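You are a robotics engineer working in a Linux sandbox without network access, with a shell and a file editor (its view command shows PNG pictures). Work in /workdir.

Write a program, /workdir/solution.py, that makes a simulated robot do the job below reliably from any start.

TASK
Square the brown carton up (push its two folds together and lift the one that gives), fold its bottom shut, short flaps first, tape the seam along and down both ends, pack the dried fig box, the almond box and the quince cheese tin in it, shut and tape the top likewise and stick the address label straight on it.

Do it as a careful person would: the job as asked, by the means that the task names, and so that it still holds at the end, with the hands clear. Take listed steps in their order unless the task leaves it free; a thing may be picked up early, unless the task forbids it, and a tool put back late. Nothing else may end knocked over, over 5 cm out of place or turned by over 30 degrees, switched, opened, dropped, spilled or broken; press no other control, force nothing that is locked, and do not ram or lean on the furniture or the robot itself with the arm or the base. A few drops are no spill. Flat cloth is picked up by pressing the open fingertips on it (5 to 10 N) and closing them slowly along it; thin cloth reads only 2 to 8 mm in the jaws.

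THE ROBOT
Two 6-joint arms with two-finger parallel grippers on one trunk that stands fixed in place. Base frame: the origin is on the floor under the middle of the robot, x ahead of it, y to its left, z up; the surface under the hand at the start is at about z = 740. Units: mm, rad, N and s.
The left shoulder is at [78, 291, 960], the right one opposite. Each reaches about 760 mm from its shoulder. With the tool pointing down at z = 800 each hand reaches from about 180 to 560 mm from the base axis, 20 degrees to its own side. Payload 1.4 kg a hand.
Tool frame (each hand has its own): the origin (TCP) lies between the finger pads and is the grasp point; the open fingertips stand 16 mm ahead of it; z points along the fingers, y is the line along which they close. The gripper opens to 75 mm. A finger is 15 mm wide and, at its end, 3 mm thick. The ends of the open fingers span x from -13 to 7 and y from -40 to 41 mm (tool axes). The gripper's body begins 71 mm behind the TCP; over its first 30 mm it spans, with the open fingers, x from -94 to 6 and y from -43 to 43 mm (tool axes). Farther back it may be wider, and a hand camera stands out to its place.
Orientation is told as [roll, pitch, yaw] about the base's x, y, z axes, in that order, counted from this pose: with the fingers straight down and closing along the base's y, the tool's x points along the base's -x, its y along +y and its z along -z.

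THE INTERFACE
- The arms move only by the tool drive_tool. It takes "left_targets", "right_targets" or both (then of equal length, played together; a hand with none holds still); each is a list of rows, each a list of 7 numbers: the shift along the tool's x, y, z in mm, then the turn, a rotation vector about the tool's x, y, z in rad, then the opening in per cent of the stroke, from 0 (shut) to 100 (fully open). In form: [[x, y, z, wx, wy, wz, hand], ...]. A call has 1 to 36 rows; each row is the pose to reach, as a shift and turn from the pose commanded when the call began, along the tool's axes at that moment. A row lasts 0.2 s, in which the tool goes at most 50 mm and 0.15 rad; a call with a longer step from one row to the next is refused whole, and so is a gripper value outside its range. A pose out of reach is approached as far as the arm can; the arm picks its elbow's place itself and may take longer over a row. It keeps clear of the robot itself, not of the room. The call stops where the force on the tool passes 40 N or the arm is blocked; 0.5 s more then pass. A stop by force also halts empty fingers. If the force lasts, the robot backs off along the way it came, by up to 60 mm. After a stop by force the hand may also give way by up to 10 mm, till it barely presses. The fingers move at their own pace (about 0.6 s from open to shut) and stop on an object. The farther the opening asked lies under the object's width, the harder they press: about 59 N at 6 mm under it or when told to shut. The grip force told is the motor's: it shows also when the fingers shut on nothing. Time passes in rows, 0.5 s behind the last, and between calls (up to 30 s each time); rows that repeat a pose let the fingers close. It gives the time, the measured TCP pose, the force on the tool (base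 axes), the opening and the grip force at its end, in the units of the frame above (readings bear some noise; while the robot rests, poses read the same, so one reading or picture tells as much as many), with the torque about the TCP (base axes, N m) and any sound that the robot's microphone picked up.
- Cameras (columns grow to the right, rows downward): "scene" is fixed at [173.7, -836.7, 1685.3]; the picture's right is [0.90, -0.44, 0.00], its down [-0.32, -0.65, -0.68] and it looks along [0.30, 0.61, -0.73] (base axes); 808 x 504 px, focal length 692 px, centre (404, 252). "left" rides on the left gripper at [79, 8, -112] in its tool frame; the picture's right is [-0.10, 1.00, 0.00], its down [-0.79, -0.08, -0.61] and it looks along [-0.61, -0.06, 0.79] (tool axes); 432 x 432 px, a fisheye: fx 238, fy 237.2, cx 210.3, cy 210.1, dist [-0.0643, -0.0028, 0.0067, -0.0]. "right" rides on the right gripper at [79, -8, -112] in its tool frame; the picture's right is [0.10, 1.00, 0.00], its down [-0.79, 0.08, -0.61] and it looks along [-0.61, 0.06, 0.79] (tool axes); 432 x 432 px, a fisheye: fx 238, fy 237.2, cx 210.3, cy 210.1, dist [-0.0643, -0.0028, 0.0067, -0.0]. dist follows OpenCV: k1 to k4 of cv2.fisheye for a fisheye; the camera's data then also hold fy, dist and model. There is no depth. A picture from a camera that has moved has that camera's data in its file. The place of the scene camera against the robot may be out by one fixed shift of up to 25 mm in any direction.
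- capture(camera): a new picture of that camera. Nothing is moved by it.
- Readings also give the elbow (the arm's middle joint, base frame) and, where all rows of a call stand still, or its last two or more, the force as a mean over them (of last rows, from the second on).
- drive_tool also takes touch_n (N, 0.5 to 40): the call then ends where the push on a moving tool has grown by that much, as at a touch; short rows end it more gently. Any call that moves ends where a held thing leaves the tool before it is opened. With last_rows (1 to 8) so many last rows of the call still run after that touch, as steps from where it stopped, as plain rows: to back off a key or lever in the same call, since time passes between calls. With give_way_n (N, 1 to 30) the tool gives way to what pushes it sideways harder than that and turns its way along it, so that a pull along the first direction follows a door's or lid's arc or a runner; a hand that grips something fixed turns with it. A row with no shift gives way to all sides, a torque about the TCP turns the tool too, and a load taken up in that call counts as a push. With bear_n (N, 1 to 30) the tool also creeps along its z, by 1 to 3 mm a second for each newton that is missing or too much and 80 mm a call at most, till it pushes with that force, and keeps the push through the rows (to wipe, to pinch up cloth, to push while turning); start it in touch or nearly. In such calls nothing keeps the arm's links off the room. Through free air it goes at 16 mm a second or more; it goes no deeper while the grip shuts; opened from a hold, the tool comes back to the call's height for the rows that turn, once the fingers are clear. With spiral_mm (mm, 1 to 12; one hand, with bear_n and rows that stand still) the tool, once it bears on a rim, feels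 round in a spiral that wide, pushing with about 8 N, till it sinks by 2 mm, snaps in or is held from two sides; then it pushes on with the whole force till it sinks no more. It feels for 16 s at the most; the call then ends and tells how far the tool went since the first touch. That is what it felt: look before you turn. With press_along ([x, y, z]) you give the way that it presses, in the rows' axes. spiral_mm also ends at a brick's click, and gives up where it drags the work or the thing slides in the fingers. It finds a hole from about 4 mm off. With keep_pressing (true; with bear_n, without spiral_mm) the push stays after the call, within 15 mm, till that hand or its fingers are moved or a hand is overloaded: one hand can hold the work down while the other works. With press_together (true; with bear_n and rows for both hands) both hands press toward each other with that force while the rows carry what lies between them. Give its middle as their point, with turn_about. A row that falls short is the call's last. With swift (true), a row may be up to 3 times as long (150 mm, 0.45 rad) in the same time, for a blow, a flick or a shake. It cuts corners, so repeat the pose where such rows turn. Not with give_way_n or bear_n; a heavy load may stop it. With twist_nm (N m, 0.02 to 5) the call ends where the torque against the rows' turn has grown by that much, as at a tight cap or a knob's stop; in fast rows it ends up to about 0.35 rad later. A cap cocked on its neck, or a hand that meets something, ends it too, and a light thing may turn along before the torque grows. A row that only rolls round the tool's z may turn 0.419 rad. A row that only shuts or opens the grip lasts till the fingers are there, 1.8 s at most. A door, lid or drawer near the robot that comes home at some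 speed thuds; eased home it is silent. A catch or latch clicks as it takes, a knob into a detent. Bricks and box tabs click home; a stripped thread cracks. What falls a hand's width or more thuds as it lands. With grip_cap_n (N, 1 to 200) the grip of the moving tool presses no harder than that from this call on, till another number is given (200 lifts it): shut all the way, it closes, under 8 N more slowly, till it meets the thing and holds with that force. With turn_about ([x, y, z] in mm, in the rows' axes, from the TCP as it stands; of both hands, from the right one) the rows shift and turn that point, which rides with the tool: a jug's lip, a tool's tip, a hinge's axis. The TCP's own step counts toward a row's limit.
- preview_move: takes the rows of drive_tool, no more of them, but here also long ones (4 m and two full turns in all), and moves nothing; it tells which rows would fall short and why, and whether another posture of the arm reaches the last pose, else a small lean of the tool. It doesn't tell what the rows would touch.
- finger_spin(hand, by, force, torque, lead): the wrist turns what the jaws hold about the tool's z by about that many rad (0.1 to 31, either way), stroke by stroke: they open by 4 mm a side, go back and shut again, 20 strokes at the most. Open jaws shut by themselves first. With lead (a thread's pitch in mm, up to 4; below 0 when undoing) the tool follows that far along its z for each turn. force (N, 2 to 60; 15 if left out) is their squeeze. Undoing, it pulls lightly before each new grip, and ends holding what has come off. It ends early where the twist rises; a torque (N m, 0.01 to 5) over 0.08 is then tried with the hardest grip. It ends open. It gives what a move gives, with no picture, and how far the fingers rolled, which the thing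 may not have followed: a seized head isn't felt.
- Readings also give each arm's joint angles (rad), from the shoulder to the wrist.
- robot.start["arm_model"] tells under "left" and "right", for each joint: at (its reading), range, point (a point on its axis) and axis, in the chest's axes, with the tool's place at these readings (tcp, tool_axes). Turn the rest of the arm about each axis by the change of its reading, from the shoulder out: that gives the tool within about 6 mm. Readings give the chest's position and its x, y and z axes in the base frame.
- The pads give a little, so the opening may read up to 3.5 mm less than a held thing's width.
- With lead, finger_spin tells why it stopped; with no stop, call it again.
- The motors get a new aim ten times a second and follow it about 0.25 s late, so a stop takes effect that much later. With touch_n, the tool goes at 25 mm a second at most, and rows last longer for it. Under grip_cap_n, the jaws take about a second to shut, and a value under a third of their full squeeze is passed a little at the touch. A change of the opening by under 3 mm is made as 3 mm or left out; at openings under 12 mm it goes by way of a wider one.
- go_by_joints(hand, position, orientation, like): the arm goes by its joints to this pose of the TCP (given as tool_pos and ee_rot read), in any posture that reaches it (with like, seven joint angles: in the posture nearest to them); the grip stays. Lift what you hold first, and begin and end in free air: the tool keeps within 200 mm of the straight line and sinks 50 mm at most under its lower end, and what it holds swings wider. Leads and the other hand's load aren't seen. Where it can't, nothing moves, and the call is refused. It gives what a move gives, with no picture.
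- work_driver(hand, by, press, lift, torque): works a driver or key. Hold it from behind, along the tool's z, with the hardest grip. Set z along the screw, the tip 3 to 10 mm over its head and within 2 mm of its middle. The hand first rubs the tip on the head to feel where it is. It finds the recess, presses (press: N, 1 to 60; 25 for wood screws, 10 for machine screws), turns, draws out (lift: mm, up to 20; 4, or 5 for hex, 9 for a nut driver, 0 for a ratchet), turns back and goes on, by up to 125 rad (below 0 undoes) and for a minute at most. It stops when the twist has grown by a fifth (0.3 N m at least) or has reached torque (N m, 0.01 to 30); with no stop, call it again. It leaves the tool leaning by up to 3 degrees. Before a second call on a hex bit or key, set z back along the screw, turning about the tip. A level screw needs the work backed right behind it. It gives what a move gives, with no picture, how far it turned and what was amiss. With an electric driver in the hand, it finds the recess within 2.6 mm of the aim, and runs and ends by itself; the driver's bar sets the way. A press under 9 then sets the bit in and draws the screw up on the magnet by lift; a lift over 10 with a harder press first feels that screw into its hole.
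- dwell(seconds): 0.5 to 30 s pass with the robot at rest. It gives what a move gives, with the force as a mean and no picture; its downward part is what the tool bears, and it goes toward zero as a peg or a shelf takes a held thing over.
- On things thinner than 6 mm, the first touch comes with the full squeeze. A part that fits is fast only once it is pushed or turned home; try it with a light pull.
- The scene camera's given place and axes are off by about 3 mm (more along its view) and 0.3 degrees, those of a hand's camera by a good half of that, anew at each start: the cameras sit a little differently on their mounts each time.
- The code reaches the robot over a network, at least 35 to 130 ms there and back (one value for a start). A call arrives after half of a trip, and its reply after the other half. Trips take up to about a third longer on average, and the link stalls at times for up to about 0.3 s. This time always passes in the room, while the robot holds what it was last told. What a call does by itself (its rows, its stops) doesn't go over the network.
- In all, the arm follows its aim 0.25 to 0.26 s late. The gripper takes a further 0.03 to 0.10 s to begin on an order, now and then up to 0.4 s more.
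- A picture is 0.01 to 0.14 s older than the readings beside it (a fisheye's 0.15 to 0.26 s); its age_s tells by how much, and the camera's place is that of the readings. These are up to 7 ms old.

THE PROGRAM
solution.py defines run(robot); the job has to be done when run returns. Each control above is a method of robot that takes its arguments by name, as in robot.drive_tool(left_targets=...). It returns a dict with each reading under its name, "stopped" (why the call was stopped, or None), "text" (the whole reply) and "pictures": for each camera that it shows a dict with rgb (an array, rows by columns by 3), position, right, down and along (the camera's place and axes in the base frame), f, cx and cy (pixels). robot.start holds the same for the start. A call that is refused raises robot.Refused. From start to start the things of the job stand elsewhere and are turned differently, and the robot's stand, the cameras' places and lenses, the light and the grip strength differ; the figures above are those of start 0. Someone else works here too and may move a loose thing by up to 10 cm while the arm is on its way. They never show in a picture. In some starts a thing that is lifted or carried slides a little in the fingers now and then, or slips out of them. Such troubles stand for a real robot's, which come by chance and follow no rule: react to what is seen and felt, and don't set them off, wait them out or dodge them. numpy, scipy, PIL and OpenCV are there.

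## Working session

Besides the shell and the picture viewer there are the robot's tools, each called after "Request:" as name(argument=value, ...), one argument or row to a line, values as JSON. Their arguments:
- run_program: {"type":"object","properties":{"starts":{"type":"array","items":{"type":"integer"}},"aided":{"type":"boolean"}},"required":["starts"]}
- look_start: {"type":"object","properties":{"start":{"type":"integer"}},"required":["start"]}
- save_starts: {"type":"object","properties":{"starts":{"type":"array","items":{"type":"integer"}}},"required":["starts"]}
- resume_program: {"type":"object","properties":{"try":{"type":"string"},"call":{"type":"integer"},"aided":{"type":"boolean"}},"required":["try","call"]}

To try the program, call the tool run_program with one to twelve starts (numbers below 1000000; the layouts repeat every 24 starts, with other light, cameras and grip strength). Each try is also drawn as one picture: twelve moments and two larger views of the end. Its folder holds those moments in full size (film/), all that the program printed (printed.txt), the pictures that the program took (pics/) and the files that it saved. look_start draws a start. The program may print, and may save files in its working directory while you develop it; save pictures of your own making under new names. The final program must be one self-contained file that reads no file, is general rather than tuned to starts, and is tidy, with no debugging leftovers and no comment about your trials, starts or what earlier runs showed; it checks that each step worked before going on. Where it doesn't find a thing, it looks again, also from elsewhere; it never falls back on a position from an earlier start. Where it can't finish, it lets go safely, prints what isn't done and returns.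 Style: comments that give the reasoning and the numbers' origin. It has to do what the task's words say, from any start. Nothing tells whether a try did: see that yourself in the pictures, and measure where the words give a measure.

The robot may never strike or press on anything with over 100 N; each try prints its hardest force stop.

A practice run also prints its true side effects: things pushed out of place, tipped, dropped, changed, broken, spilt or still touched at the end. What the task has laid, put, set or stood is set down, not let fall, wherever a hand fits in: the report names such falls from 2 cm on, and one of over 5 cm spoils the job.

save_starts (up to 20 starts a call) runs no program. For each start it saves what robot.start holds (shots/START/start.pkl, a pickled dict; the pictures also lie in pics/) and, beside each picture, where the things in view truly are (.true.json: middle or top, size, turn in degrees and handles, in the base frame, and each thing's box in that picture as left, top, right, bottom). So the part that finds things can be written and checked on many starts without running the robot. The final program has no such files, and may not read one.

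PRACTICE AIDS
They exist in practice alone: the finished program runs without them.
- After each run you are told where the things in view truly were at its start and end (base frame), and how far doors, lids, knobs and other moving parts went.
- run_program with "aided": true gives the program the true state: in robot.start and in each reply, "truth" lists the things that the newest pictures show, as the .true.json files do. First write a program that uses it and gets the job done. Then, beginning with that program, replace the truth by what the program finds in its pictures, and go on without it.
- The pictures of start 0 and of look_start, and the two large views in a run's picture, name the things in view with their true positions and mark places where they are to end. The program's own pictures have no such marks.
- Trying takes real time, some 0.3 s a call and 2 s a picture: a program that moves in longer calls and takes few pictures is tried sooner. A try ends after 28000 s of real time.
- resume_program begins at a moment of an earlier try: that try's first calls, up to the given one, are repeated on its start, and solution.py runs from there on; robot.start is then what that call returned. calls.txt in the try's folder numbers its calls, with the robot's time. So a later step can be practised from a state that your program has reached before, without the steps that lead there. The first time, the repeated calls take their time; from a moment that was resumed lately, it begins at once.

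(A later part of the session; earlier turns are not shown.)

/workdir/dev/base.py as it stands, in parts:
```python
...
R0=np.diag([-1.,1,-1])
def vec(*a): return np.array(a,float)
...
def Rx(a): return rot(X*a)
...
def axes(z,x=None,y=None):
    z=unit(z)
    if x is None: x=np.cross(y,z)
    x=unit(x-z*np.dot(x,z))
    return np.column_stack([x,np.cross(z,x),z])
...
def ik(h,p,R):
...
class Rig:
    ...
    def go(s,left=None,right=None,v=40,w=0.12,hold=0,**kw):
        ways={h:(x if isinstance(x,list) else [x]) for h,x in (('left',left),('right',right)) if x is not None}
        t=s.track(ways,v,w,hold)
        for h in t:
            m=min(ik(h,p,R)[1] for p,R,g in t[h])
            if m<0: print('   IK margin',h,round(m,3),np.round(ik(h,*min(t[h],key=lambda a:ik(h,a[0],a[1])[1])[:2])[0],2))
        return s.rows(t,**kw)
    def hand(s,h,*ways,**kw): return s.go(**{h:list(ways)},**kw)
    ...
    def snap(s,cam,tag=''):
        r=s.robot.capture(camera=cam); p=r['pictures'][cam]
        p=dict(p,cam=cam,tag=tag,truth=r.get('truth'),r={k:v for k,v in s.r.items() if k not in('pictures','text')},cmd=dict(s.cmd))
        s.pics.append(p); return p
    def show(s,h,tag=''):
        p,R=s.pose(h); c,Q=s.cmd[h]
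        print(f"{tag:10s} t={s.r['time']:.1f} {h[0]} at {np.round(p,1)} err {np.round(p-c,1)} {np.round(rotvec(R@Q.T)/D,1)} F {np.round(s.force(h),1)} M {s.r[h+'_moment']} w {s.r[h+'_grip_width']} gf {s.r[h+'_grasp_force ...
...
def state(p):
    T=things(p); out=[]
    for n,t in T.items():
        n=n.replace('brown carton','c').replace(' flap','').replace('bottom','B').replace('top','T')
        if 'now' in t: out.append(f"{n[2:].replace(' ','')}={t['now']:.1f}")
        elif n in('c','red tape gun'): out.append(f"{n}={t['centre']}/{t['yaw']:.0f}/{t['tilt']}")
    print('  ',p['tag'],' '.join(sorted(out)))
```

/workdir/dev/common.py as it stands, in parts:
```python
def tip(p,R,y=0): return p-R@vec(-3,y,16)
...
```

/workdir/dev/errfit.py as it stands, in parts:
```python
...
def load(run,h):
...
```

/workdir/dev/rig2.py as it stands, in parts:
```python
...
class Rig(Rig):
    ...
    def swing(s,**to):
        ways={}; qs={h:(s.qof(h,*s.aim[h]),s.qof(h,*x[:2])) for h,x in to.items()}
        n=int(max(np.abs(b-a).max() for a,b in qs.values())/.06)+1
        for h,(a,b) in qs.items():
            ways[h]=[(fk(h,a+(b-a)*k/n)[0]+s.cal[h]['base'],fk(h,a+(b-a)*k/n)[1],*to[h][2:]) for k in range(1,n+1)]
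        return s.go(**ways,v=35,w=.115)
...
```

```bash
cd /workdir; cat dev/rig2.py dev/cal6.py dev/common.py dev/mk.sh dev/L; cat dev/e5.py; ls dev/e*
```

```text
FRIC=vec(.28,.62,.52,.33,.48,.40)*D
KP=vec(80,80,80,10,10,10)
PLAY=vec(.18,.03,.03,.03,.06,.09)*D
class Rig(Rig):
    def __init__(s,robot):
        super().__init__(robot)
        s.cal={h:{k:np.array(v) for k,v in CAL[h].items()} for h in SIDE}
        s.sgn={h:np.zeros(6) for h in SIDE}; s.load={h:None for h in SIDE}; s.bias={h:np.zeros(6) for h in SIDE}
        s.aim={h:s.at(h) for h in SIDE}; s.push={h:np.zeros(3) for h in SIDE}; s.pt={h:vec(-3,0,14) for h in SIDE}
    def lean(s,h,q,F): return jac(h,q).T@np.r_[F,np.cross(fk(h,q)[1]@s.pt[h]/1000,F)]/KP
    def q(s,h): return ik(h,*s.pose(h))[0]+s.cal[h]['off']-PLAY*s.sgn[h]
    def at(s,h):
        p,R=fk(h,s.q(h)); return p+s.cal[h]['base'],R
    def qof(s,h,p,R): return ik(h,p-s.cal[h]['base'],R)[0]
    def sag(s,h,q):
        if s.load[h] is None: return 0
        w,c=s.load[h]; R=fk(h,q)[1]
        return jac(h,q).T@np.r_[-w*Z,np.cross(R@c/1000,-w*Z)]/KP
    def track(s,ways,v=40,w=0.12,hold=0):
        out={h:[] for h in ways}; cur={h:(*s.aim[h],s.grip[h],s.push[h]) for h in ways}
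        for i in range(max(len(x) for x in ways.values())):
            nxt={}; n=1
            for h,x in ways.items():
                t=list(x[min(i,len(x)-1)])+[None]*4
                nxt[h]=[c if a is None else np.array(a,float) for a,c in zip(t,cur[h])]; a,b=cur[h],nxt[h]
                n=max(n,*np.ceil([np.linalg.norm(b[0]-a[0])/v,np.linalg.norm(rotvec(a[1].T@b[1]))/w,np.linalg.norm(b[3]-a[3])/1.5]).astype(int))
            for h in ways:
                a,b=cur[h],nxt[h]; rv=rotvec(a[1].T@b[1])
                out[h]+=[(a[0]+(b[0]-a[0])*k/n,a[1]@rot(rv*k/n),float(b[2]),a[3]+(b[3]-a[3])*k/n) for k in range(1,n+1)]
            cur=nxt
        for h in ways: out[h]+=[out[h][-1]]*hold
        return out
    def play(s,t,**kw):
        rows={}; sg={}
        for h in t:
            prev=s.qof(h,*s.aim[h]); sgn=s.sgn[h].copy(); rows[h]=[]; sg[h]=[]; worst=9
            for p,R,g,F in t[h]:
                q=s.qof(h,p,R); sgn=np.clip(sgn+(q-prev)/(.15*D),-1,1); prev=q
                qc=q-s.cal[h]['off']+(FRIC+PLAY)*sgn-s.sag(h,q)+s.bias[h]+s.lean(h,q,F)
                pc,Rc=fk(h,qc); rows[h].append((pc,Rc,g)); sg[h].append(sgn)
                m=ik(h,pc,Rc)[1]
                if m<worst: worst,wq=m,qc
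            if worst<0: print('   IK margin',h,round(worst,3),wq)
        n=len(rows[h])
        for a in range(0,n,36):
            b=min(a+36,n); args={}
            for h in t:
                p0,Q=s.cmd[h]
                args[h+'_targets']=[[*map(float,Q.T@(p-p0)),*map(float,rotvec(Q.T@R)),float(g)] for p,R,g in rows[h][a:b]]
            r=s.robot.drive_tool(**args,**kw); s.r=r
            for k in r:
                if (k not in KNOWN and not k.startswith(('left','right','stopped'))) or 'short' in k: print('   >>',k,':',r[k])
            if r['stopped']:
                import re
                m=re.search(r'row (\d+)',r['stopped']); k=a+int(m.group(1))-1 if m else b-1
                print('   STOP',r['stopped'][:90 if 'as was asked' in r['stopped'] else 400])
                for h in t:
                    p1=rows[h][k][0]; p0=rows[h][k-1][0] if k>a else s.cmd[h][0]; d=p1-p0
                    s.cmd[h]=(p0+d*((s.pose(h)[0]-p0)@d)/max(d@d,1e-9),rows[h][k][1]); s.sgn[h]=sg[h][k]; s.grip[h]=t[h][k][2]
                    qc=ik(h,*s.cmd[h])[0]; q=qc+s.cal[h]['off']-(FRIC+PLAY)*s.sgn[h]+s.sag(h,qc)-s.bias[h]
                    s.push[h]=t[h][k][3]; q=q-s.lean(h,qc,s.push[h])
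                    s.aim[h]=(fk(h,q)[0]+s.cal[h]['base'],t[h][k][1])
                    if 'measured one' in r['stopped']: s.cmd[h]=s.pose(h); s.aim[h]=s.at(h); s.push[h]=np.zeros(3)
                s.note(r,'drive'); return False
            for h in t: s.cmd[h]=rows[h][b-1][:2]; s.aim[h]=t[h][b-1][:2]; s.grip[h]=t[h][b-1][2]; s.push[h]=t[h][b-1][3]; s.sgn[h]=sg[h][b-1]
            s.note(r,'drive')
        return True
    def go(s,left=None,right=None,v=30,w=0.1,hold=0,**kw):
        ways={h:(x if isinstance(x,list) else [x]) for h,x in (('left',left),('right',right)) if x is not None}
        return s.play(s.track(ways,v,w,hold),**kw)
    def setgrip(s,h,g,**kw):
        s.note(s.robot.drive_tool(**{h+'_targets':[[0,0,0,0,0,0,float(g)]]},**kw),'grip'); s.grip[h]=g
    def swing(s,**to):
        ways={}; qs={h:(s.qof(h,*s.aim[h]),s.qof(h,*x[:2])) for h,x in to.items()}
        n=int(max(np.abs(b-a).max() for a,b in qs.values())/.06)+1
        for h,(a,b) in qs.items():
            ways[h]=[(fk(h,a+(b-a)*k/n)[0]+s.cal[h]['base'],fk(h,a+(b-a)*k/n)[1],*to[h][2:]) for k in range(1,n+1)]
        return s.go(**ways,v=35,w=.115)
    def show(s,h,tag=''):
        p,R=s.at(h); c,Q=s.aim[h]
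        print(f"{tag:8s} t={s.r['time']:.0f} {h[0]} at {np.round(p)} err {np.round(p-c,1)} {np.round(rotvec(R@Q.T)/D,1)} F {np.round(s.force(h),1)} w {s.r[h+'_grip_width']}")
    def snap(s,cam,tag=''):
        c=super().snap(cam,tag)
        if cam!='scene':
            p0,Q0=s.pose(cam); p,R=s.at(cam); e=s.cal[cam]['eye']; p=p+R@e[:3]; Q=R@rot(e[3:])@Q0.T
            c.update(position=Q@(c['position']-p0)+p,right=Q@c['right'],down=Q@c['down'],along=Q@c['along'])
        c['at']={h:s.at(h) for h in SIDE}
        return c
    def note(s,r,what):
        super().note(r,what); s.log[-1]['st']=pickle.dumps({k:getattr(s,k) for k in('cmd','aim','grip','sgn','load','bias','push','pt')})
CAL={'left': {'off': [0.003, 0.01336, -0.00106, 0.05125, 0.0129, -0.01617], 'base': [13.87, 1.57, 0.2], 'eye': [-0.78425, 0.1867, -1.87198, -0.00441, -0.00619, 0.00025]}, 'right': {'off': [0.01306, 0.00241, -0.00057, -0.0752, 0.02708, 0.02859], 'base': [-16.36, -1.68, 5.19], 'eye': [-0.72112, 0.49226, 0.93442, -0.00329, -0.0062, 0.00042]}}
def tip(p,R,y=0): return p-R@vec(-3,y,16)
def carton(p):
    T=things(p); return T
#!/bin/bash
# usage: mk.sh exp.py [run call] -> solution.py = base + cal6 + rig2 + exp ; with run/call the Rig state of that call is restored (for resume_program)
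cd /workdir
cat dev/base.py dev/cal6.py dev/rig2.py dev/common.py $1 > solution.py
python3 - "$2" "$3" >> solution.py <<'F'
import sys,pickle,glob
st=None
if sys.argv[1]:
    d=pickle.load(open(glob.glob(f'/workdir/runs/{sys.argv[1]}*')[0]+'/log.pkl','rb'))
    calls=open(glob.glob(f'/workdir/runs/{sys.argv[1]}*')[0]+'/calls.txt').read().split('\n')
    t=float([c for c in calls if c.split()[:1]==[sys.argv[2]]][0].split()[1])
    st=[l for l in d['log'] if l['r']['time']<=t+.06][-1]['st']
print(f'''
def run(robot):
    import contextlib
    g=Rig(robot); st={st!r}
    if st: g.__dict__.update(pickle.loads(st))
    np.set_printoptions(suppress=True,precision=2,linewidth=200)
    with open('log.txt','w') as f, contextlib.redirect_stdout(f):
        try: exp(g)
        finally: g.save()''')
F
python3 -c "import ast;ast.parse(open('/workdir/solution.py').read())"
#!/bin/bash
cat $(ls -d /workdir/runs/* | tail -1)/log.txt | cut -c1-${1:-220}
def exp(g):
    c=vec(490,-130,0); P=lambda x,y,z: c+vec(x,y,z); u=Y
    RL=Rx(12*D)@R0; RR=Rx(30*D)@R0; gap=25
    tl=lambda p: tip(p,RL,-39)
    tr=lambda p: tip(p,RR,-gap/2-2)
    g.go(left=(vec(420,100,930),R0,100),right=(vec(440,-280,930),R0,gap/.75))
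    g.go(left=(tl(P(-75,42,790)),RL),right=(tr(P(0,-195,800)),RR))
    g.go(left=(tl(P(-75,42,750)),RL),right=(tr(P(0,-195,741)),RR),v=8); g.show('left'); g.snap('left','on')
    g.hand('left',(None,None,None,-2*Z),(tl(P(-75,27,750)),RL),(tl(P(-75,27,743)),RL),v=2); g.show('left'); g.snap('left','slot')
    g.hand('left',(tl(P(-75,31,743)),RL,None,-8*Z),v=2); g.show('left'); g.snap('left','slot')
    g.hand('right',(tr(P(0,-175,741)),RR),v=3); g.show('right')
    for z,F in ((750,4),(758,4),(766,4),(776,4),(790,4)):
        g.hand('right',(tr(P(0,-175,z)),RR,None,u*F),v=2,hold=3); g.show('right'); g.show('left'); state(g.snap('left',str(z)))
    g.snap('right'); g.snap('scene')
dev/e1.py
dev/e2.py
dev/e3.py
dev/e4.py
dev/e5.py
dev/errfit.py
```

View /workdir/start0/pics/000_scene.png

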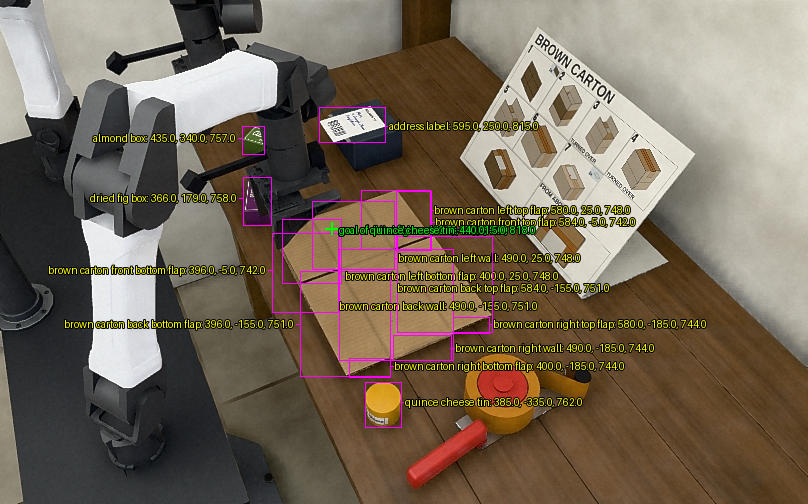

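```bash
cd /workdir; ls shots/6 shots/6/pics; python3 -c "
import json
d=json.load(open('shots/6/pics/000_scene.true.json'))
for t in (d['things'] if isinstance(d,dict) and 'things' in d else d): print(t)
"; cat dev/e4.py; cat dev/sheet.py; ls runs/009_start6 runs/009_start6/*/ | head -60
```

```text
shots/6:
pics
start.pkl

shots/6/pics:
000_left.json
000_left.png
000_left.true.json
000_right.json
000_right.png
000_right.true.json
000_scene.json
000_scene.png
000_scene.true.json
{'name': 'dried fig box', 'centre': [353.0, 113.0, 758.0], 'size': [100.0, 52.0, 36.0], 'yaw': -84.0, 'tilt': 0, 'foot_top_z': [740.0, 776.0], 'box': [238, 145, 294, 206]}
{'name': 'brown carton inside', 'top': [440.0, -55.0, 818.0], 'size': [198.0, 138.0], 'yaw': -90.0}
{'name': 'almond box', 'centre': [417.0, 288.0, 757.0], 'size': [85.0, 50.0, 34.0], 'yaw': -80.0, 'tilt': 0, 'foot_top_z': [740.0, 774.0], 'box': [251, 86, 293, 123]}
{'name': 'quince cheese tin', 'centre': [385.0, -385.0, 762.0], 'size': [52.0, 52.0, 44.0], 'yaw': -90.0, 'tilt': 0, 'foot_top_z': [740.0, 784.0], 'box': [387, 401, 435, 461]}
{'name': 'address label', 'centre': [595.0, 200.0, 815.0], 'size': [76.0, 114.0, 0.0], 'yaw': -90.0, 'tilt': 0, 'foot_top_z': [814.0, 816.0], 'box': [350, 66, 422, 99]}
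{'name': 'brown carton back bottom flap', 'centre': [396.0, -205.0, 751.0], 'handles': [[366.0, -239.0, 751.0]], 'moves': 'turns', 'axis': [0.0, -1.0, 0.0], 'pivot': [434.0, -205.0, 751.0], 'now': 0.0, 'shut_open': [90.0, 0.0], 'box': [311, 254, 421, 389]}
{'name': 'brown carton right bottom flap', 'centre': [400.0, -235.0, 744.0], 'handles': [[370.0, -211.0, 744.0]], 'moves': 'turns', 'axis': [0.0, 1.0, -0.03], 'pivot': [438.0, -235.0, 744.0], 'now': -0.0, 'shut_open': [90.0, 0.0], 'box': [366, 367, 421, 389]}
{'name': 'brown carton back wall', 'centre': [490.0, -205.0, 751.0], 'moves': 'turns', 'axis': [-1.0, 0.0, 0.0], 'pivot': [490.0, -310.0, 749.0], 'now': 178.0, 'shut_open': [90.0, 0.0], 'box': [360, 230, 503, 369]}
{'name': 'brown carton front bottom flap', 'centre': [396.0, -55.0, 742.0], 'handles': [[366.0, -21.0, 742.0]], 'moves': 'turns', 'axis': [0.0, 1.0, 0.0], 'pivot': [434.0, -55.0, 742.0], 'now': 0.0, 'shut_open': [90.0, 0.0], 'box': [282, 206, 360, 303]}
{'name': 'brown carton right wall', 'centre': [490.0, -235.0, 744.0], 'moves': 'turns', 'axis': [-1.0, 0.0, 0.0], 'pivot': [490.0, -160.0, 743.0], 'now': 2.0, 'shut_open': [90.0, 0.0], 'box': [425, 340, 500, 369]}
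{'name': 'brown carton left bottom flap', 'centre': [400.0, -25.0, 748.0], 'handles': [[370.0, -49.0, 749.0]], 'moves': 'turns', 'axis': [0.0, -1.0, 0.03], 'pivot': [438.0, -25.0, 748.0], 'now': 0.0, 'shut_open': [90.0, 0.0], 'box': [284, 200, 362, 267]}
{'name': 'brown carton left wall', 'centre': [490.0, -25.0, 748.0], 'moves': 'turns', 'axis': [-1.0, 0.0, 0.0], 'pivot': [490.0, -100.0, 749.0], 'now': 2.0, 'shut_open': [90.0, 0.0], 'box': [340, 175, 428, 251]}
{'name': 'brown carton back top flap', 'centre': [584.0, -205.0, 751.0], 'handles': [[614.0, -205.0, 751.0]], 'moves': 'turns', 'axis': [0.0, 1.0, 0.0], 'pivot': [546.0, -205.0, 751.0], 'now': 0.0, 'shut_open': [90.0, 0.0], 'box': [432, 217, 552, 336]}
{'name': 'brown carton right top flap', 'centre': [580.0, -235.0, 744.0], 'handles': [[610.0, -235.0, 744.0]], 'moves': 'turns', 'axis': [0.0, -1.0, 0.03], 'pivot': [542.0, -235.0, 744.0], 'now': -0.0, 'shut_open': [90.0, 0.0], 'box': [502, 319, 549, 338]}
{'name': 'label feeder', 'centre': [621.0, 200.0, 777.0], 'size': [120.0, 118.0, 75.0], 'yaw': -90.0, 'tilt': 0, 'foot_top_z': [740.0, 815.0], 'box': [356, 58, 442, 140]}
{'name': 'brown carton front top flap', 'centre': [584.0, -55.0, 742.0], 'handles': [[614.0, -55.0, 742.0]], 'moves': 'turns', 'axis': [0.0, -1.0, 0.0], 'pivot': [546.0, -55.0, 742.0], 'now': 0.0, 'shut_open': [90.0, 0.0], 'box': [431, 164, 474, 231]}
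def exp(g):
    g.go(left=(vec(400,150,930),R0,0),right=(vec(440,-130,800),R0,100))
    g.hand('right',(tip(vec(450,-130,758),R0),R0),v=10)
    g.hand('right',(tip(vec(450,-130,744),R0),R0),v=5)
    g.hand('right',(tip(vec(395,-125,744),R0),R0),v=6); g.show('right','drag')
    g.hand('right',(vec(400,-125,790),R0),(vec(400,-250,850),R0),v=20); p=g.snap('right'); state(p); T=things(p)
    bw=T['brown carton back wall']; u=np.cross(Z,-vec(*bw['axis'])); c=vec(*bw['pivot'])+u*180; c[2]=0
    A=Rz(np.arctan2(u[1],u[0])-np.pi/2); print(c,u)
    P=lambda x,y,z: c+A@vec(x,y,z)
    RR=A@Rx(-12*D)@R0; RL=A@Rx(-30*D)@R0
    g.go(right=(tip(P(0,-200,800),RR),RR,0),left=(tip(P(0,195,800),RL),RL,0))
    g.go(right=(tip(P(0,-200,755),RR),RR),left=(tip(P(0,195,755),RL),RL),v=15)
    g.go(right=(tip(P(0,-200,742),RR),RR),left=(tip(P(0,195,740),RL),RL),v=5)
    g.go(right=(tip(P(0,-187,742),RR),RR),left=(tip(P(0,182,739),RL),RL),v=4)
    g.show('left'); g.show('right'); g.snap('right','in'); state(g.snap('left','in'))
    for F,z in ((8,742),(8,765),(14,765),(20,765),(25,765),(25,785)):
        g.go(right=(tip(P(0,-187,z),RR),None,None,u*F),left=(None,None,None,-u*F-Z*2),hold=3,v=4)
        g.show('right',str(F)); g.show('left'); p=g.snap('right',str(F)); state(p)
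        if things(p)['brown carton back wall']['now']<172: break
    g.snap('scene')
import sys,pickle,glob,numpy as np,cv2
from PIL import Image
# usage: sheet.py [run|last] cols scale idx[:x0,y0,x1,y1]...
run=sys.argv[1]
run=sorted(glob.glob('/workdir/runs/*'))[-1] if run=='last' else glob.glob(f'/workdir/runs/{run}*')[0]
d=pickle.load(open(run+'/log.pkl','rb')); cols=int(sys.argv[2]); H=int(sys.argv[3])
sel=sys.argv[4:] or [str(i) for i in range(len(d['pics']))]
ims=[]
for a in sel:
    i,*c=a.split(':'); p=d['pics'][int(i)]; im=p['rgb']
    if c: x0,y0,x1,y1=map(int,c[0].split(',')); im=im[y0:y1,x0:x1]
    im=cv2.resize(im,(int(im.shape[1]*H/im.shape[0]),H),interpolation=cv2.INTER_CUBIC if H>im.shape[0] else cv2.INTER_AREA)
    cv2.putText(im,f"{i} {p['tag']}",(4,16),0,.55,(255,255,0),2); ims.append(im)
rows=[np.hstack(ims[i:i+cols]) for i in range(0,len(ims),cols)]
W=max(r.shape[1] for r in rows)
Image.fromarray(np.vstack([np.pad(r,((0,0),(0,W-r.shape[1]),(0,0))) for r in rows])).save('/workdir/v/s.png')
print(run,len(d['pics']),W,H*len(rows))
runs/009_start6:
calls.txt
film
film.png
log.pkl
log.txt
pics
printed.txt
solution.py

runs/009_start6/film/:
00_0s.png
01_7s.png
02_7s.png
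03_13s.png
04_18s.png
05_18s.png
06_24s.png
07_24s.png
08_30s.png
09_31s.png
10_31s.png
11_31s.png

runs/009_start6/pics/:
000_left.json
000_left.png
000_right.json
000_right.png
000_scene.json
000_scene.png
007_right.json
007_right.png
013_right.json
013_right.png
014_left.json
014_left.png
017_right.json
017_right.png
019_right.json
019_right.png
021_right.json
021_right.png
024_right.json
024_right.png
026_right.json
026_right.png
029_right.json
029_right.png
030_scene.json
030_scene.png
```

```bash
cd /workdir
cat > dev/e6.py <<'F'
def exp(g):
    c=vec(490,-130,0); P=lambda x,y,z: c+vec(x,y,z); u=Y
    zl=vec(np.sin(33*D),0,-np.cos(33*D)); RL=axes(zl,x=Y)
    RR=Rx(30*D)@R0; gap=25
    print(ik('left',P(-129,80,760),RL))
    sy=np.sign(RL[0,1])
    tl=lambda p: tip(p,RL,sy*2.5)
    tr=lambda p: tip(p,RR,-gap/2-2)
    g.go(left=(vec(350,100,900),R0,0),right=(vec(440,-280,930),R0,gap/.75))
    g.swing(left=(tl(P(-129,80,790)),RL),right=(tr(P(0,-195,800)),RR))
    g.go(left=(tl(P(-129,80,752)),RL),right=(tr(P(0,-195,741)),RR),v=8); g.show('left'); g.snap('left','on')
    g.hand('left',(tl(P(-129,80,745)),RL,None,-8*Z),v=2,hold=2); g.show('left'); g.snap('left','lip')
    g.hand('right',(tr(P(0,-175,741)),RR),v=3); g.show('right')
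    for a in (5,10,15,25,35):
        a*=D; p=P(0,-30-145*np.cos(a),740+145*np.sin(a))
        g.hand('right',(tr(p),RR,None,u*2),v=2,hold=3); g.show('right'); g.show('left'); state(g.snap('right',str(a/D)))
    g.snap('left'); g.snap('scene')
F
dev/mk.sh dev/e6.py; python3 - <<'F'
exec(open('/workdir/dev/base.py').read())
zl=vec(np.sin(33*D),0,-np.cos(33*D))
for x in (Y,-Y):
    print(ik('left',vec(350,-50,760),axes(zl,x=x)))
F
```

```text
(array([ 1.10210838,  0.88210942,  1.60230973,  0.3718307 ,  2.07819592,
       -0.54314523]), np.float64(1.0284940827795714))
(array([0.99253854, 0.66978825, 2.04239224, 0.08833971, 2.04439244,
       2.48026582]), np.float64(-0.42077582116385903))
```

Request:
run_program(
  starts=[6],
  aided=true,
)

```text
start 6: the program ran to its end; ended at 29 s after 19 calls; force stops 0; side effects: none; picture: runs/011_start6/film.png
truly, at the start (base frame, mm): dried fig box middle [353.0, 113.0, 758.0], turned -84.0 degrees; brown carton inside top [440.0, -55.0, 818.0], turned -90.0 degrees; almond box middle [417.0, 288.0, 757.0], turned -80.0 degrees; quince cheese tin middle [385.0, -385.0, 762.0], turned -90.0 degrees; address label middle [595.0, 200.0, 815.0], turned -90.0 degrees; brown carton back bottom flap middle [396.0, -205.0, 751.0], turned to 0.0 degrees (shut 90.0, open 0.0); brown carton right bottom flap middle [400.0, -235.0, 744.0], turned to -0.0 degrees (shut 90.0, open 0.0); brown carton back wall middle [490.0, -205.0, 751.0], turned to 178.0 degrees (shut 90.0, open 0.0); brown carton front bottom flap middle [396.0, -55.0, 742.0], turned to 0.0 degrees (shut 90.0, open 0.0); brown carton right wall middle [490.0, -235.0, 744.0], turned to 2.0 degrees (shut 90.0, open 0.0); brown carton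 left bottom flap middle [400.0, -25.0, 748.0], turned to 0.0 degrees (shut 90.0, open 0.0); brown carton left wall middle [490.0, -25.0, 748.0], turned to 2.0 degrees (shut 90.0, open 0.0); brown carton back top flap middle [584.0, -205.0, 751.0], turned to 0.0 degrees (shut 90.0, open 0.0); brown carton right top flap middle [580.0, -235.0, 744.0], turned to -0.0 degrees (shut 90.0, open 0.0); label feeder middle [621.0, 200.0, 777.0], turned -90.0 degrees; brown carton front top flap middle [584.0, -55.0, 742.0], turned to 0.0 degrees (shut 90.0, open 0.0)
truly, at the end (base frame, mm): brown carton middle [490.0, -40.0, 742.0], turned -91.0 degrees; dried fig box middle [353.0, 113.0, 758.0], turned -84.0 degrees; brown carton inside top [440.0, -39.0, 819.0], turned -91.0 degrees; almond box middle [417.0, 288.0, 757.0], turned -80.0 degrees; quince cheese tin middle [385.0, -385.0, 762.0], turned -90.0 degrees; address label middle [595.0, 200.0, 815.0], turned -90.0 degrees; brown carton front bottom flap middle [396.0, -39.0, 742.0], turned to -0.0 degrees (shut 90.0, open 0.0); brown carton left bottom flap middle [400.0, -9.0, 748.0], turned to 0.0 degrees (shut 90.0, open 0.0); brown carton right wall middle [488.0, -220.0, 744.0], turned to 2.0 degrees (shut 90.0, open 0.0); brown carton back wall middle [488.0, -189.0, 751.0], turned to 178.0 degrees (shut 90.0, open 0.0); brown carton right bottom flap middle [398.0, -219.0, 744.0], turned to -0.0 degrees (shut 90.0, open 0.0); brown carton right top flap middle [578.0, -220.0, 744.0], turned to -0.0 degrees (shut 90.0, open 0.0); brown carton back bottom flap middle [394.0, -189.0, 751.0], turned to 0.0 degrees (shut 90.0, open 0.0); brown carton left wall middle [490.0, -9.0, 748.0], turned to 2.0 degrees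 (shut 90.0, open 0.0); brown carton back top flap middle [582.0, -190.0, 751.0], turned to 0.0 degrees (shut 90.0, open 0.0); red tape gun middle [514.0, -466.0, 769.0], turned 10.0 degrees
truly, parts that move: brown carton back bottom flap turns from 90 (shut) to 0 (open) degrees: 0 at the start, 0 to 0 on the way, 0 at the end; brown carton right bottom flap turns from 90 (shut) to 0 (open) degrees: -0 at the start, -0 to -0 on the way, -0 at the end; brown carton back wall turns from 90 (shut) to 0 (open) degrees: 178 at the start, 178 to 178 on the way, 178 at the end; brown carton front bottom flap turns from 90 (shut) to 0 (open) degrees: 0 at the start, 0 to 0 on the way, -0 at the end; brown carton right wall turns from 90 (shut) to 0 (open) degrees: 2 at the start, 2 to 2 on the way, 2 at the end; brown carton left bottom flap turns from 90 (shut) to 0 (open) degrees: 0 at the start, 0 to 0 on the way, 0 at the end; brown carton left wall turns from 90 (shut) to 0 (open) degrees: 2 at the start, 2 to 2 on the way, 2 at the end; brown carton back top flap turns from 90 (shut) to 0 (open) degrees: 0 at the start, 0 to 0 on the way, 0 at the end
```

```bash
cd /workdir; dev/L 260; python3 dev/sheet.py last 4 400
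```

```text
(array([ 1.08,  0.9 ,  1.58,  0.37,  2.07, -0.57]), np.float64(1.034798133566598))
         t=8 l at [349. -47. 764.] err [-0.8 -0.2  0.4] [ 0.2 -0.1 -0.2] F [0.  0.1 1.8] w 0.0
         t=10 l at [344. -43. 752.] err [-6.2  4.4 -5.3] [ 1.   1.6 -0.4] F [-1.1  1.2  8.9] w 0.0
         t=13 r at [ 488. -304.  764.] err [ 0.6 -3.6  1.9] [-0.3  0.   0. ] F [ 7.7 -2.7 -0.7] w 24.5
         t=15 r at [ 483. -293.  769.] err [-3.7  7.2 -5.2] [1.1 1.3 0.1] F [ 0.5 -0.9 -3. ] w 24.5
         t=15 l at [344. -42. 752.] err [-6.2  4.5 -5.4] [ 1.   1.6 -0.4] F [-1.   1.1  9.2] w 0.0
   5.0 backB=0.0 backT=0.0 backwall=178.0 c=[489.0, -40.0, 742.0]/-91/0 frontB=0.0 leftB=0.0 leftwall=2.0 red tape gun=[514.0, -466.0, 769.0]/10/0 rightB=-0.0 rightT=-0.0 rightwall=2.0
         t=18 r at [ 487. -289.  786.] err [ 0.2  9.6 -0.8] [ 1.5  0.5 -0.1] F [ 3.6 -1.2 -1.8] w 24.5
         t=18 l at [344. -42. 752.] err [-6.1  4.6 -5.4] [ 1.   1.4 -0.4] F [-1.2  1.2  9.5] w 0.0
   10.0 backB=0.0 backT=0.0 backwall=178.0 c=[490.0, -40.0, 742.0]/-91/0 frontB=-0.0 leftB=0.0 leftwall=2.0 red tape gun=[514.0, -466.0, 769.0]/10/0 rightB=-0.0 rightT=-0.0 rightwall=2.0
         t=21 r at [ 487. -286.  799.] err [-0.   9.4  0. ] [ 1.5  0.4 -0.1] F [ 1.3 -0.7 -1.7] w 24.5
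         t=21 l at [344. -42. 752.] err [-6.   4.6 -5.4] [ 1.1  1.4 -0.4] F [-1.1  1.2  9.2] w 0.0
   14.999999999999998 backB=0.0 backT=0.0 backwall=178.0 c=[490.0, -40.0, 742.0]/-91/0 frontB=-0.0 leftB=0.0 leftwall=2.0 red tape gun=[514.0, -466.0, 769.0]/10/0 rightB=-0.0 rightT=-0.0 rightwall=2.0
         t=25 r at [ 485. -278.  822.] err [-1.7  9.1 -0.9] [1.6 0.5 0.1] F [ 1.6 -0.8 -2.1] w 24.5
         t=25 l at [344. -42. 752.] err [-6.   4.7 -5.4] [ 1.1  1.3 -0.4] F [-0.8  1.2  9.2] w 0.0
   25.0 backB=0.0 backT=0.0 backwall=178.0 c=[490.0, -40.0, 742.0]/-91/0 frontB=-0.0 leftB=0.0 leftwall=2.0 red tape gun=[514.0, -466.0, 769.0]/10/0 rightB=-0.0 rightT=-0.0 rightwall=2.0
         t=29 r at [ 485. -265.  844.] err [-1.6  9.3 -0. ] [1.6 0.7 0.3] F [-2.2 -0.1 -1.8] w 24.5
         t=29 l at [344. -42. 752.] err [-5.9  4.7 -5.4] [ 1.1  1.3 -0.4] F [-1.   1.   8.9] w 0.0
   35.0 backB=0.0 backT=0.0 backwall=178.0 c=[490.0, -40.0, 742.0]/-91/0 frontB=-0.0 leftB=0.0 leftwall=2.0 red tape gun=[514.0, -466.0, 769.0]/10/0 rightB=-0.0 rightT=-0.0 rightwall=2.0
/workdir/runs/011_start6 9 1600 1200
```

View /workdir/v/s.png

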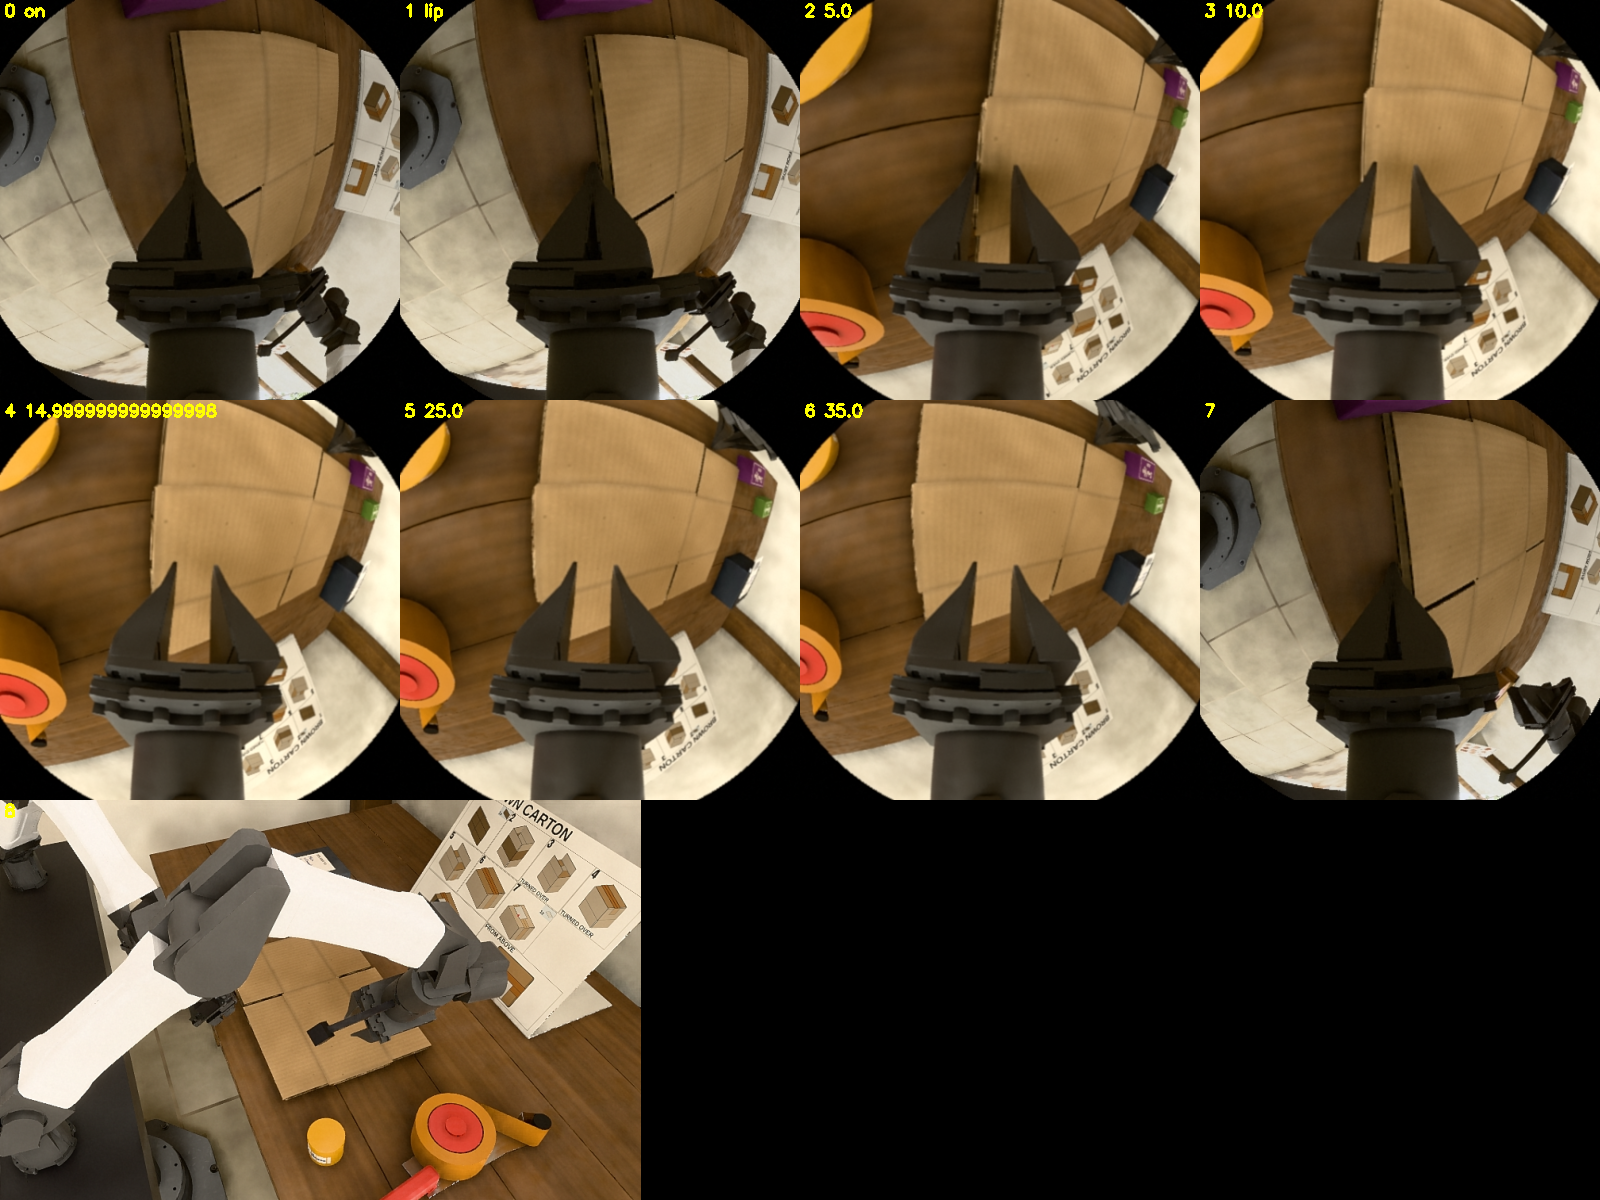

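```bash
cd /workdir
python3 - <<'F'
s=open('dev/e6.py').read()
s=s.replace("g.hand('left',(tl(P(-129,80,745)),RL,None,-8*Z),v=2,hold=2); g.show('left'); g.snap('left','lip')",
"g.hand('left',(tl(P(-127.5,80,743)),RL),v=2,hold=2); g.show('left'); g.snap('left','lip')\n    g.hand('left',(None,None,None,vec(2,0,-9)),hold=2); g.show('left'); g.snap('left','lip')")
s=s.replace("g.hand('right',(tr(P(0,-175,741)),RR),v=3); g.show('right')","g.hand('right',(tr(P(0,-192,738)),RR),(tr(P(0,-173,738)),RR),v=3,hold=2); g.show('right'); g.snap('right','under')")
s=s.replace("str(a/D)","'%.0f'%(a/D)")
open('dev/e6.py','w').write(s)
F
dev/mk.sh dev/e6.py
```

```text
(no output)
```

Request:
run_program(
  starts=[6],
  aided=true,
)

```text
start 6: the program ran to its end; ended at 33 s after 22 calls; force stops 0; side effects: none; picture: runs/012_start6/film.png
truly, at the start (base frame, mm): dried fig box middle [353.0, 113.0, 758.0], turned -84.0 degrees; brown carton inside top [440.0, -55.0, 818.0], turned -90.0 degrees; almond box middle [417.0, 288.0, 757.0], turned -80.0 degrees; quince cheese tin middle [385.0, -385.0, 762.0], turned -90.0 degrees; address label middle [595.0, 200.0, 815.0], turned -90.0 degrees; brown carton back bottom flap middle [396.0, -205.0, 751.0], turned to 0.0 degrees (shut 90.0, open 0.0); brown carton right bottom flap middle [400.0, -235.0, 744.0], turned to -0.0 degrees (shut 90.0, open 0.0); brown carton back wall middle [490.0, -205.0, 751.0], turned to 178.0 degrees (shut 90.0, open 0.0); brown carton front bottom flap middle [396.0, -55.0, 742.0], turned to 0.0 degrees (shut 90.0, open 0.0); brown carton right wall middle [490.0, -235.0, 744.0], turned to 2.0 degrees (shut 90.0, open 0.0); brown carton left bottom flap middle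 [400.0, -25.0, 748.0], turned to 0.0 degrees (shut 90.0, open 0.0); brown carton left wall middle [490.0, -25.0, 748.0], turned to 2.0 degrees (shut 90.0, open 0.0); brown carton back top flap middle [584.0, -205.0, 751.0], turned to 0.0 degrees (shut 90.0, open 0.0); brown carton right top flap middle [580.0, -235.0, 744.0], turned to -0.0 degrees (shut 90.0, open 0.0); label feeder middle [621.0, 200.0, 777.0], turned -90.0 degrees; brown carton front top flap middle [584.0, -55.0, 742.0], turned to 0.0 degrees (shut 90.0, open 0.0)
truly, at the end (base frame, mm): brown carton middle [495.0, -36.0, 742.0], turned -90.0 degrees; dried fig box middle [352.0, 116.0, 758.0], turned -84.0 degrees; brown carton inside top [445.0, -36.0, 819.0], turned -90.0 degrees; almond box middle [417.0, 288.0, 757.0], turned -80.0 degrees; quince cheese tin middle [385.0, -385.0, 762.0], turned -90.0 degrees; address label middle [595.0, 200.0, 815.0], turned -90.0 degrees; brown carton front bottom flap middle [401.0, -36.0, 742.0], turned to -0.0 degrees (shut 90.0, open 0.0); brown carton left bottom flap middle [405.0, -5.0, 748.0], turned to -0.0 degrees (shut 90.0, open 0.0); brown carton right wall middle [494.0, -216.0, 744.0], turned to 2.0 degrees (shut 90.0, open 0.0); brown carton back wall middle [494.0, -186.0, 751.0], turned to 178.0 degrees (shut 90.0, open 0.0); brown carton right bottom flap middle [404.0, -216.0, 744.0], turned to 0.1 degrees (shut 90.0, open 0.0); brown carton back bottom flap middle [400.0, -185.0, 751.0], turned to 0.1 degrees (shut 90.0, open 0.0); brown carton right top flap middle [584.0, -216.0, 744.0], turned to 0.2 degrees (shut 90.0, open 0.0); brown carton left wall middle [495.0, -6.0, 748.0], turned to 2.0 degrees (shut 90.0, open 0.0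); brown carton back top flap middle [588.0, -186.0, 751.0], turned to 0.2 degrees (shut 90.0, open 0.0); red tape gun middle [514.0, -466.0, 769.0], turned 10.0 degrees
truly, parts that move: brown carton back bottom flap turns from 90 (shut) to 0 (open) degrees: 0 at the start, 0 to 0.1 on the way, 0.1 at the end; brown carton right bottom flap turns from 90 (shut) to 0 (open) degrees: -0 at the start, -0 to 0.1 on the way, 0.1 at the end; brown carton back wall turns from 90 (shut) to 0 (open) degrees: 178 at the start, 171.4 to 178 on the way, 178 at the end; brown carton front bottom flap turns from 90 (shut) to 0 (open) degrees: 0 at the start, -0.1 to 0 on the way, -0 at the end; brown carton right wall turns from 90 (shut) to 0 (open) degrees: 2 at the start, 2 to 8.6 on the way, 2 at the end; brown carton left bottom flap turns from 90 (shut) to 0 (open) degrees: 0 at the start, 0 to 0 on the way, -0 at the end; brown carton left wall turns from 90 (shut) to 0 (open) degrees: 2 at the start, 2 to 8.6 on the way, 2 at the end; brown carton back top flap turns from 90 (shut) to 0 (open) degrees: 0 at the start, 0 to 0.2 on the way, 0.2 at the end
```

```bash
cd /workdir; dev/L 200; python3 dev/sheet.py last 4 330 1 2 3 4 5 7 8 9
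```

```text
(array([ 1.08,  0.9 ,  1.58,  0.37,  2.07, -0.57]), np.float64(1.034798133566598))
         t=8 l at [349. -47. 765.] err [-1.  -0.5  0.7] [-0.   0.2 -0.2] F [0.  0.  1.8] w 0.0
         t=11 l at [350. -46. 756.] err [-1.6  1.2  0.7] [ 0.3  0.1 -0.3] F [-1.1 -0.   1.9] w 0.0
         t=13 l at [349. -46. 753.] err [-2.8  0.9 -2.1] [ 0.1  0.5 -0.3] F [-3.9  2.6 10.7] w 0.0
         t=16 r at [ 489. -305.  764.] err [ 2.4 -6.3  4.6] [-0.4 -0.3 -0.5] F [ 7.  -4.3  0.8] w 24.5
         t=19 r at [ 489. -302.  770.] err [ 2.3 -2.3 -3.4] [-0.2 -0.6 -0.2] F [ 7.9 -3.8 -3. ] w 24.6
         t=19 l at [349. -46. 753.] err [-2.6  0.8 -2.1] [ 0.1  0.5 -0.3] F [-3.6  2.6  9.6] w 0.0
   5 backB=0.0 backT=0.0 backwall=175.6 c=[490.0, -55.0, 742.0]/-90/0 frontB=-0.1 leftB=0.0 leftwall=4.4 red tape gun=[514.0, -466.0, 769.0]/10/0 rightB=-0.0 rightT=-0.0 rightwall=4.4
         t=22 r at [ 492. -301.  780.] err [ 4.7 -3.2 -6.6] [-0.4 -1.3  0. ] F [ 3.7 -4.  -3.5] w 24.8
         t=22 l at [350. -46. 753.] err [-2.   1.3 -1.8] [ 0.2  0.4 -0.2] F [-3.3  2.   9.6] w 0.0
   10 backB=0.0 backT=0.0 backwall=172.8 c=[491.0, -53.0, 744.0]/-89/1 frontB=-0.1 leftB=0.0 leftwall=7.2 red tape gun=[514.0, -466.0, 769.0]/10/0 rightB=-0.0 rightT=-0.0 rightwall=7.2
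         t=25 r at [ 492. -300.  792.] err [ 4.8 -4.2 -6.3] [-0.4 -1.4  0.1] F [ 1.7 -3.9 -3.1] w 24.8
         t=25 l at [350. -45. 753.] err [-1.7  1.5 -1.9] [ 0.2  0.4 -0.2] F [-3.4  2.  10.1] w 0.0
   15 backB=0.0 backT=0.0 backwall=171.4 c=[491.0, -52.0, 753.0]/-89/5 frontB=-0.1 leftB=0.0 leftwall=8.6 red tape gun=[514.0, -466.0, 769.0]/10/0 rightB=-0.0 rightT=-0.0 rightwall=8.6
         t=29 r at [ 485. -279.  819.] err [-1.5  7.6 -3.8] [1.3 0.5 0.3] F [ 0.5 -1.  -2.3] w 24.5
         t=29 l at [351. -45. 751.] err [-1.   1.9 -3.8] [ 0.2  0.5 -0.1] F [-2.5  2.1  9. ] w 0.0
   25 backB=0.1 backT=0.2 backwall=178.0 c=[495.0, -36.0, 742.0]/-90/0 frontB=-0.0 leftB=-0.0 leftwall=2.0 red tape gun=[514.0, -466.0, 769.0]/10/0 rightB=0.1 rightT=0.2 rightwall=2.0
         t=33 r at [ 485. -265.  843.] err [-2.   9.2 -1.7] [1.7 1.  0.3] F [-0.6 -0.7 -2. ] w 24.5
         t=33 l at [351. -45. 751.] err [-1.   1.9 -3.8] [ 0.2  0.5 -0.1] F [-3.1  1.8  9.6] w 0.0
   35 backB=0.1 backT=0.2 backwall=178.0 c=[495.0, -36.0, 742.0]/-90/0 frontB=-0.0 leftB=-0.0 leftwall=2.0 red tape gun=[514.0, -466.0, 769.0]/10/0 rightB=0.1 rightT=0.2 rightwall=2.0
/workdir/runs/012_start6 11 1320 660
```

View /workdir/v/s.png

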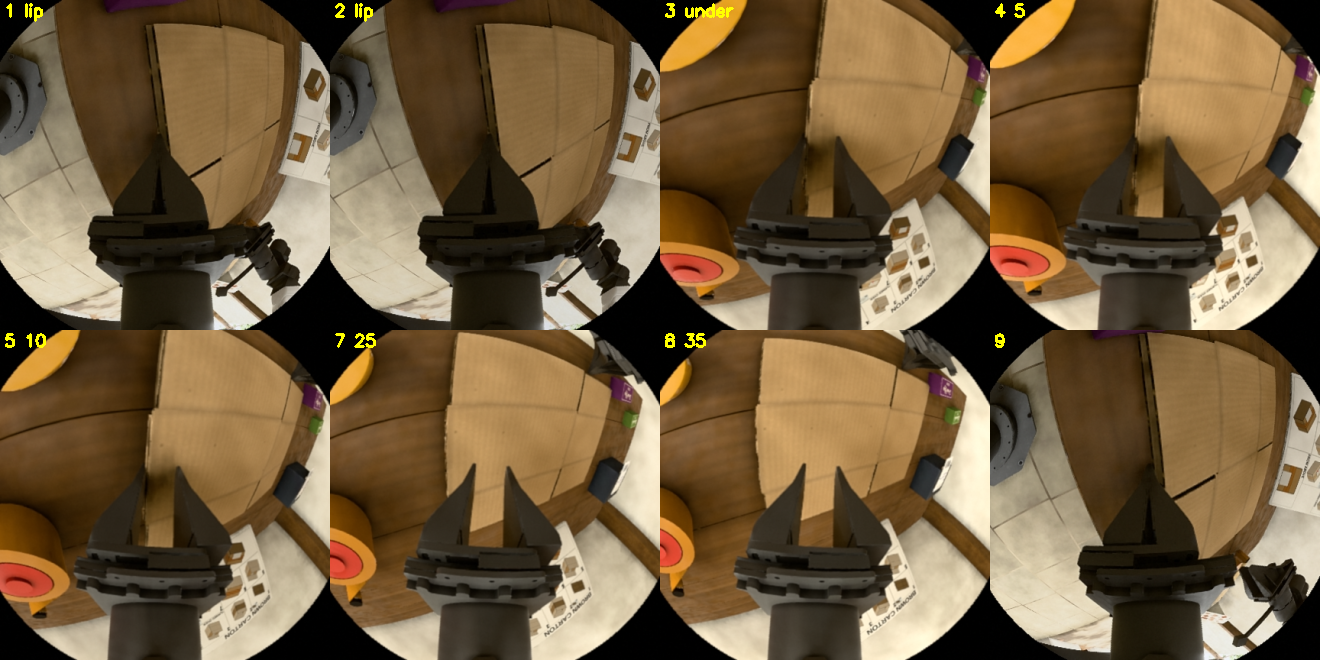

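```bash
cd /workdir
cat > dev/e6.py <<'F'
def exp(g):
    c=vec(490,-130,0); P=lambda x,y,z: c+vec(x,y,z); u=Y
    zl=vec(np.sin(33*D),0,-np.cos(33*D)); RL=axes(zl,x=Y)
    RR=Rx(35*D)@R0; gap=25
    sy=np.sign(RL[0,1])
    tl=lambda p: tip(p,RL,sy*2.5)
    tr=lambda p: tip(p,RR,-gap/2-2)
    g.go(left=(vec(350,100,900),R0,0),right=(vec(400,-280,930),R0,gap/.75))
    g.swing(left=(tl(P(-129,60,790)),RL),right=(tr(P(-110,-190,830)),RR))
    g.go(left=(tl(P(-129,60,752)),RL),right=(tr(P(-110,-190,745)),RR),v=8)
    g.hand('left',(tl(P(-127,60,743)),RL),v=2,hold=2)
    g.hand('left',(None,None,None,vec(2,0,-14)),hold=2); g.show('left'); g.snap('left','lip')
    g.hand('right',(tr(P(-110,-188,738)),RR),(tr(P(-110,-171,738)),RR),v=3,hold=2); g.show('right'); g.snap('right','under')
    b=0
    for a in (10,20,35,50,70,90,105,90,75,60,45):
        ways=[(tr(P(-110,-30-141*np.cos(t*D),740+141*np.sin(t*D))),RR,None,u*0) for t in np.linspace(b,a,5)[1:]]; b=a
        g.hand('right',*ways,v=4,hold=3); g.show('right'); g.show('left'); state(g.snap('right','%.0f'%a))
        if a in(20,90): g.snap('left')
    g.snap('left'); g.snap('scene')
F
dev/mk.sh dev/e6.py
```

```text
(no output)
```

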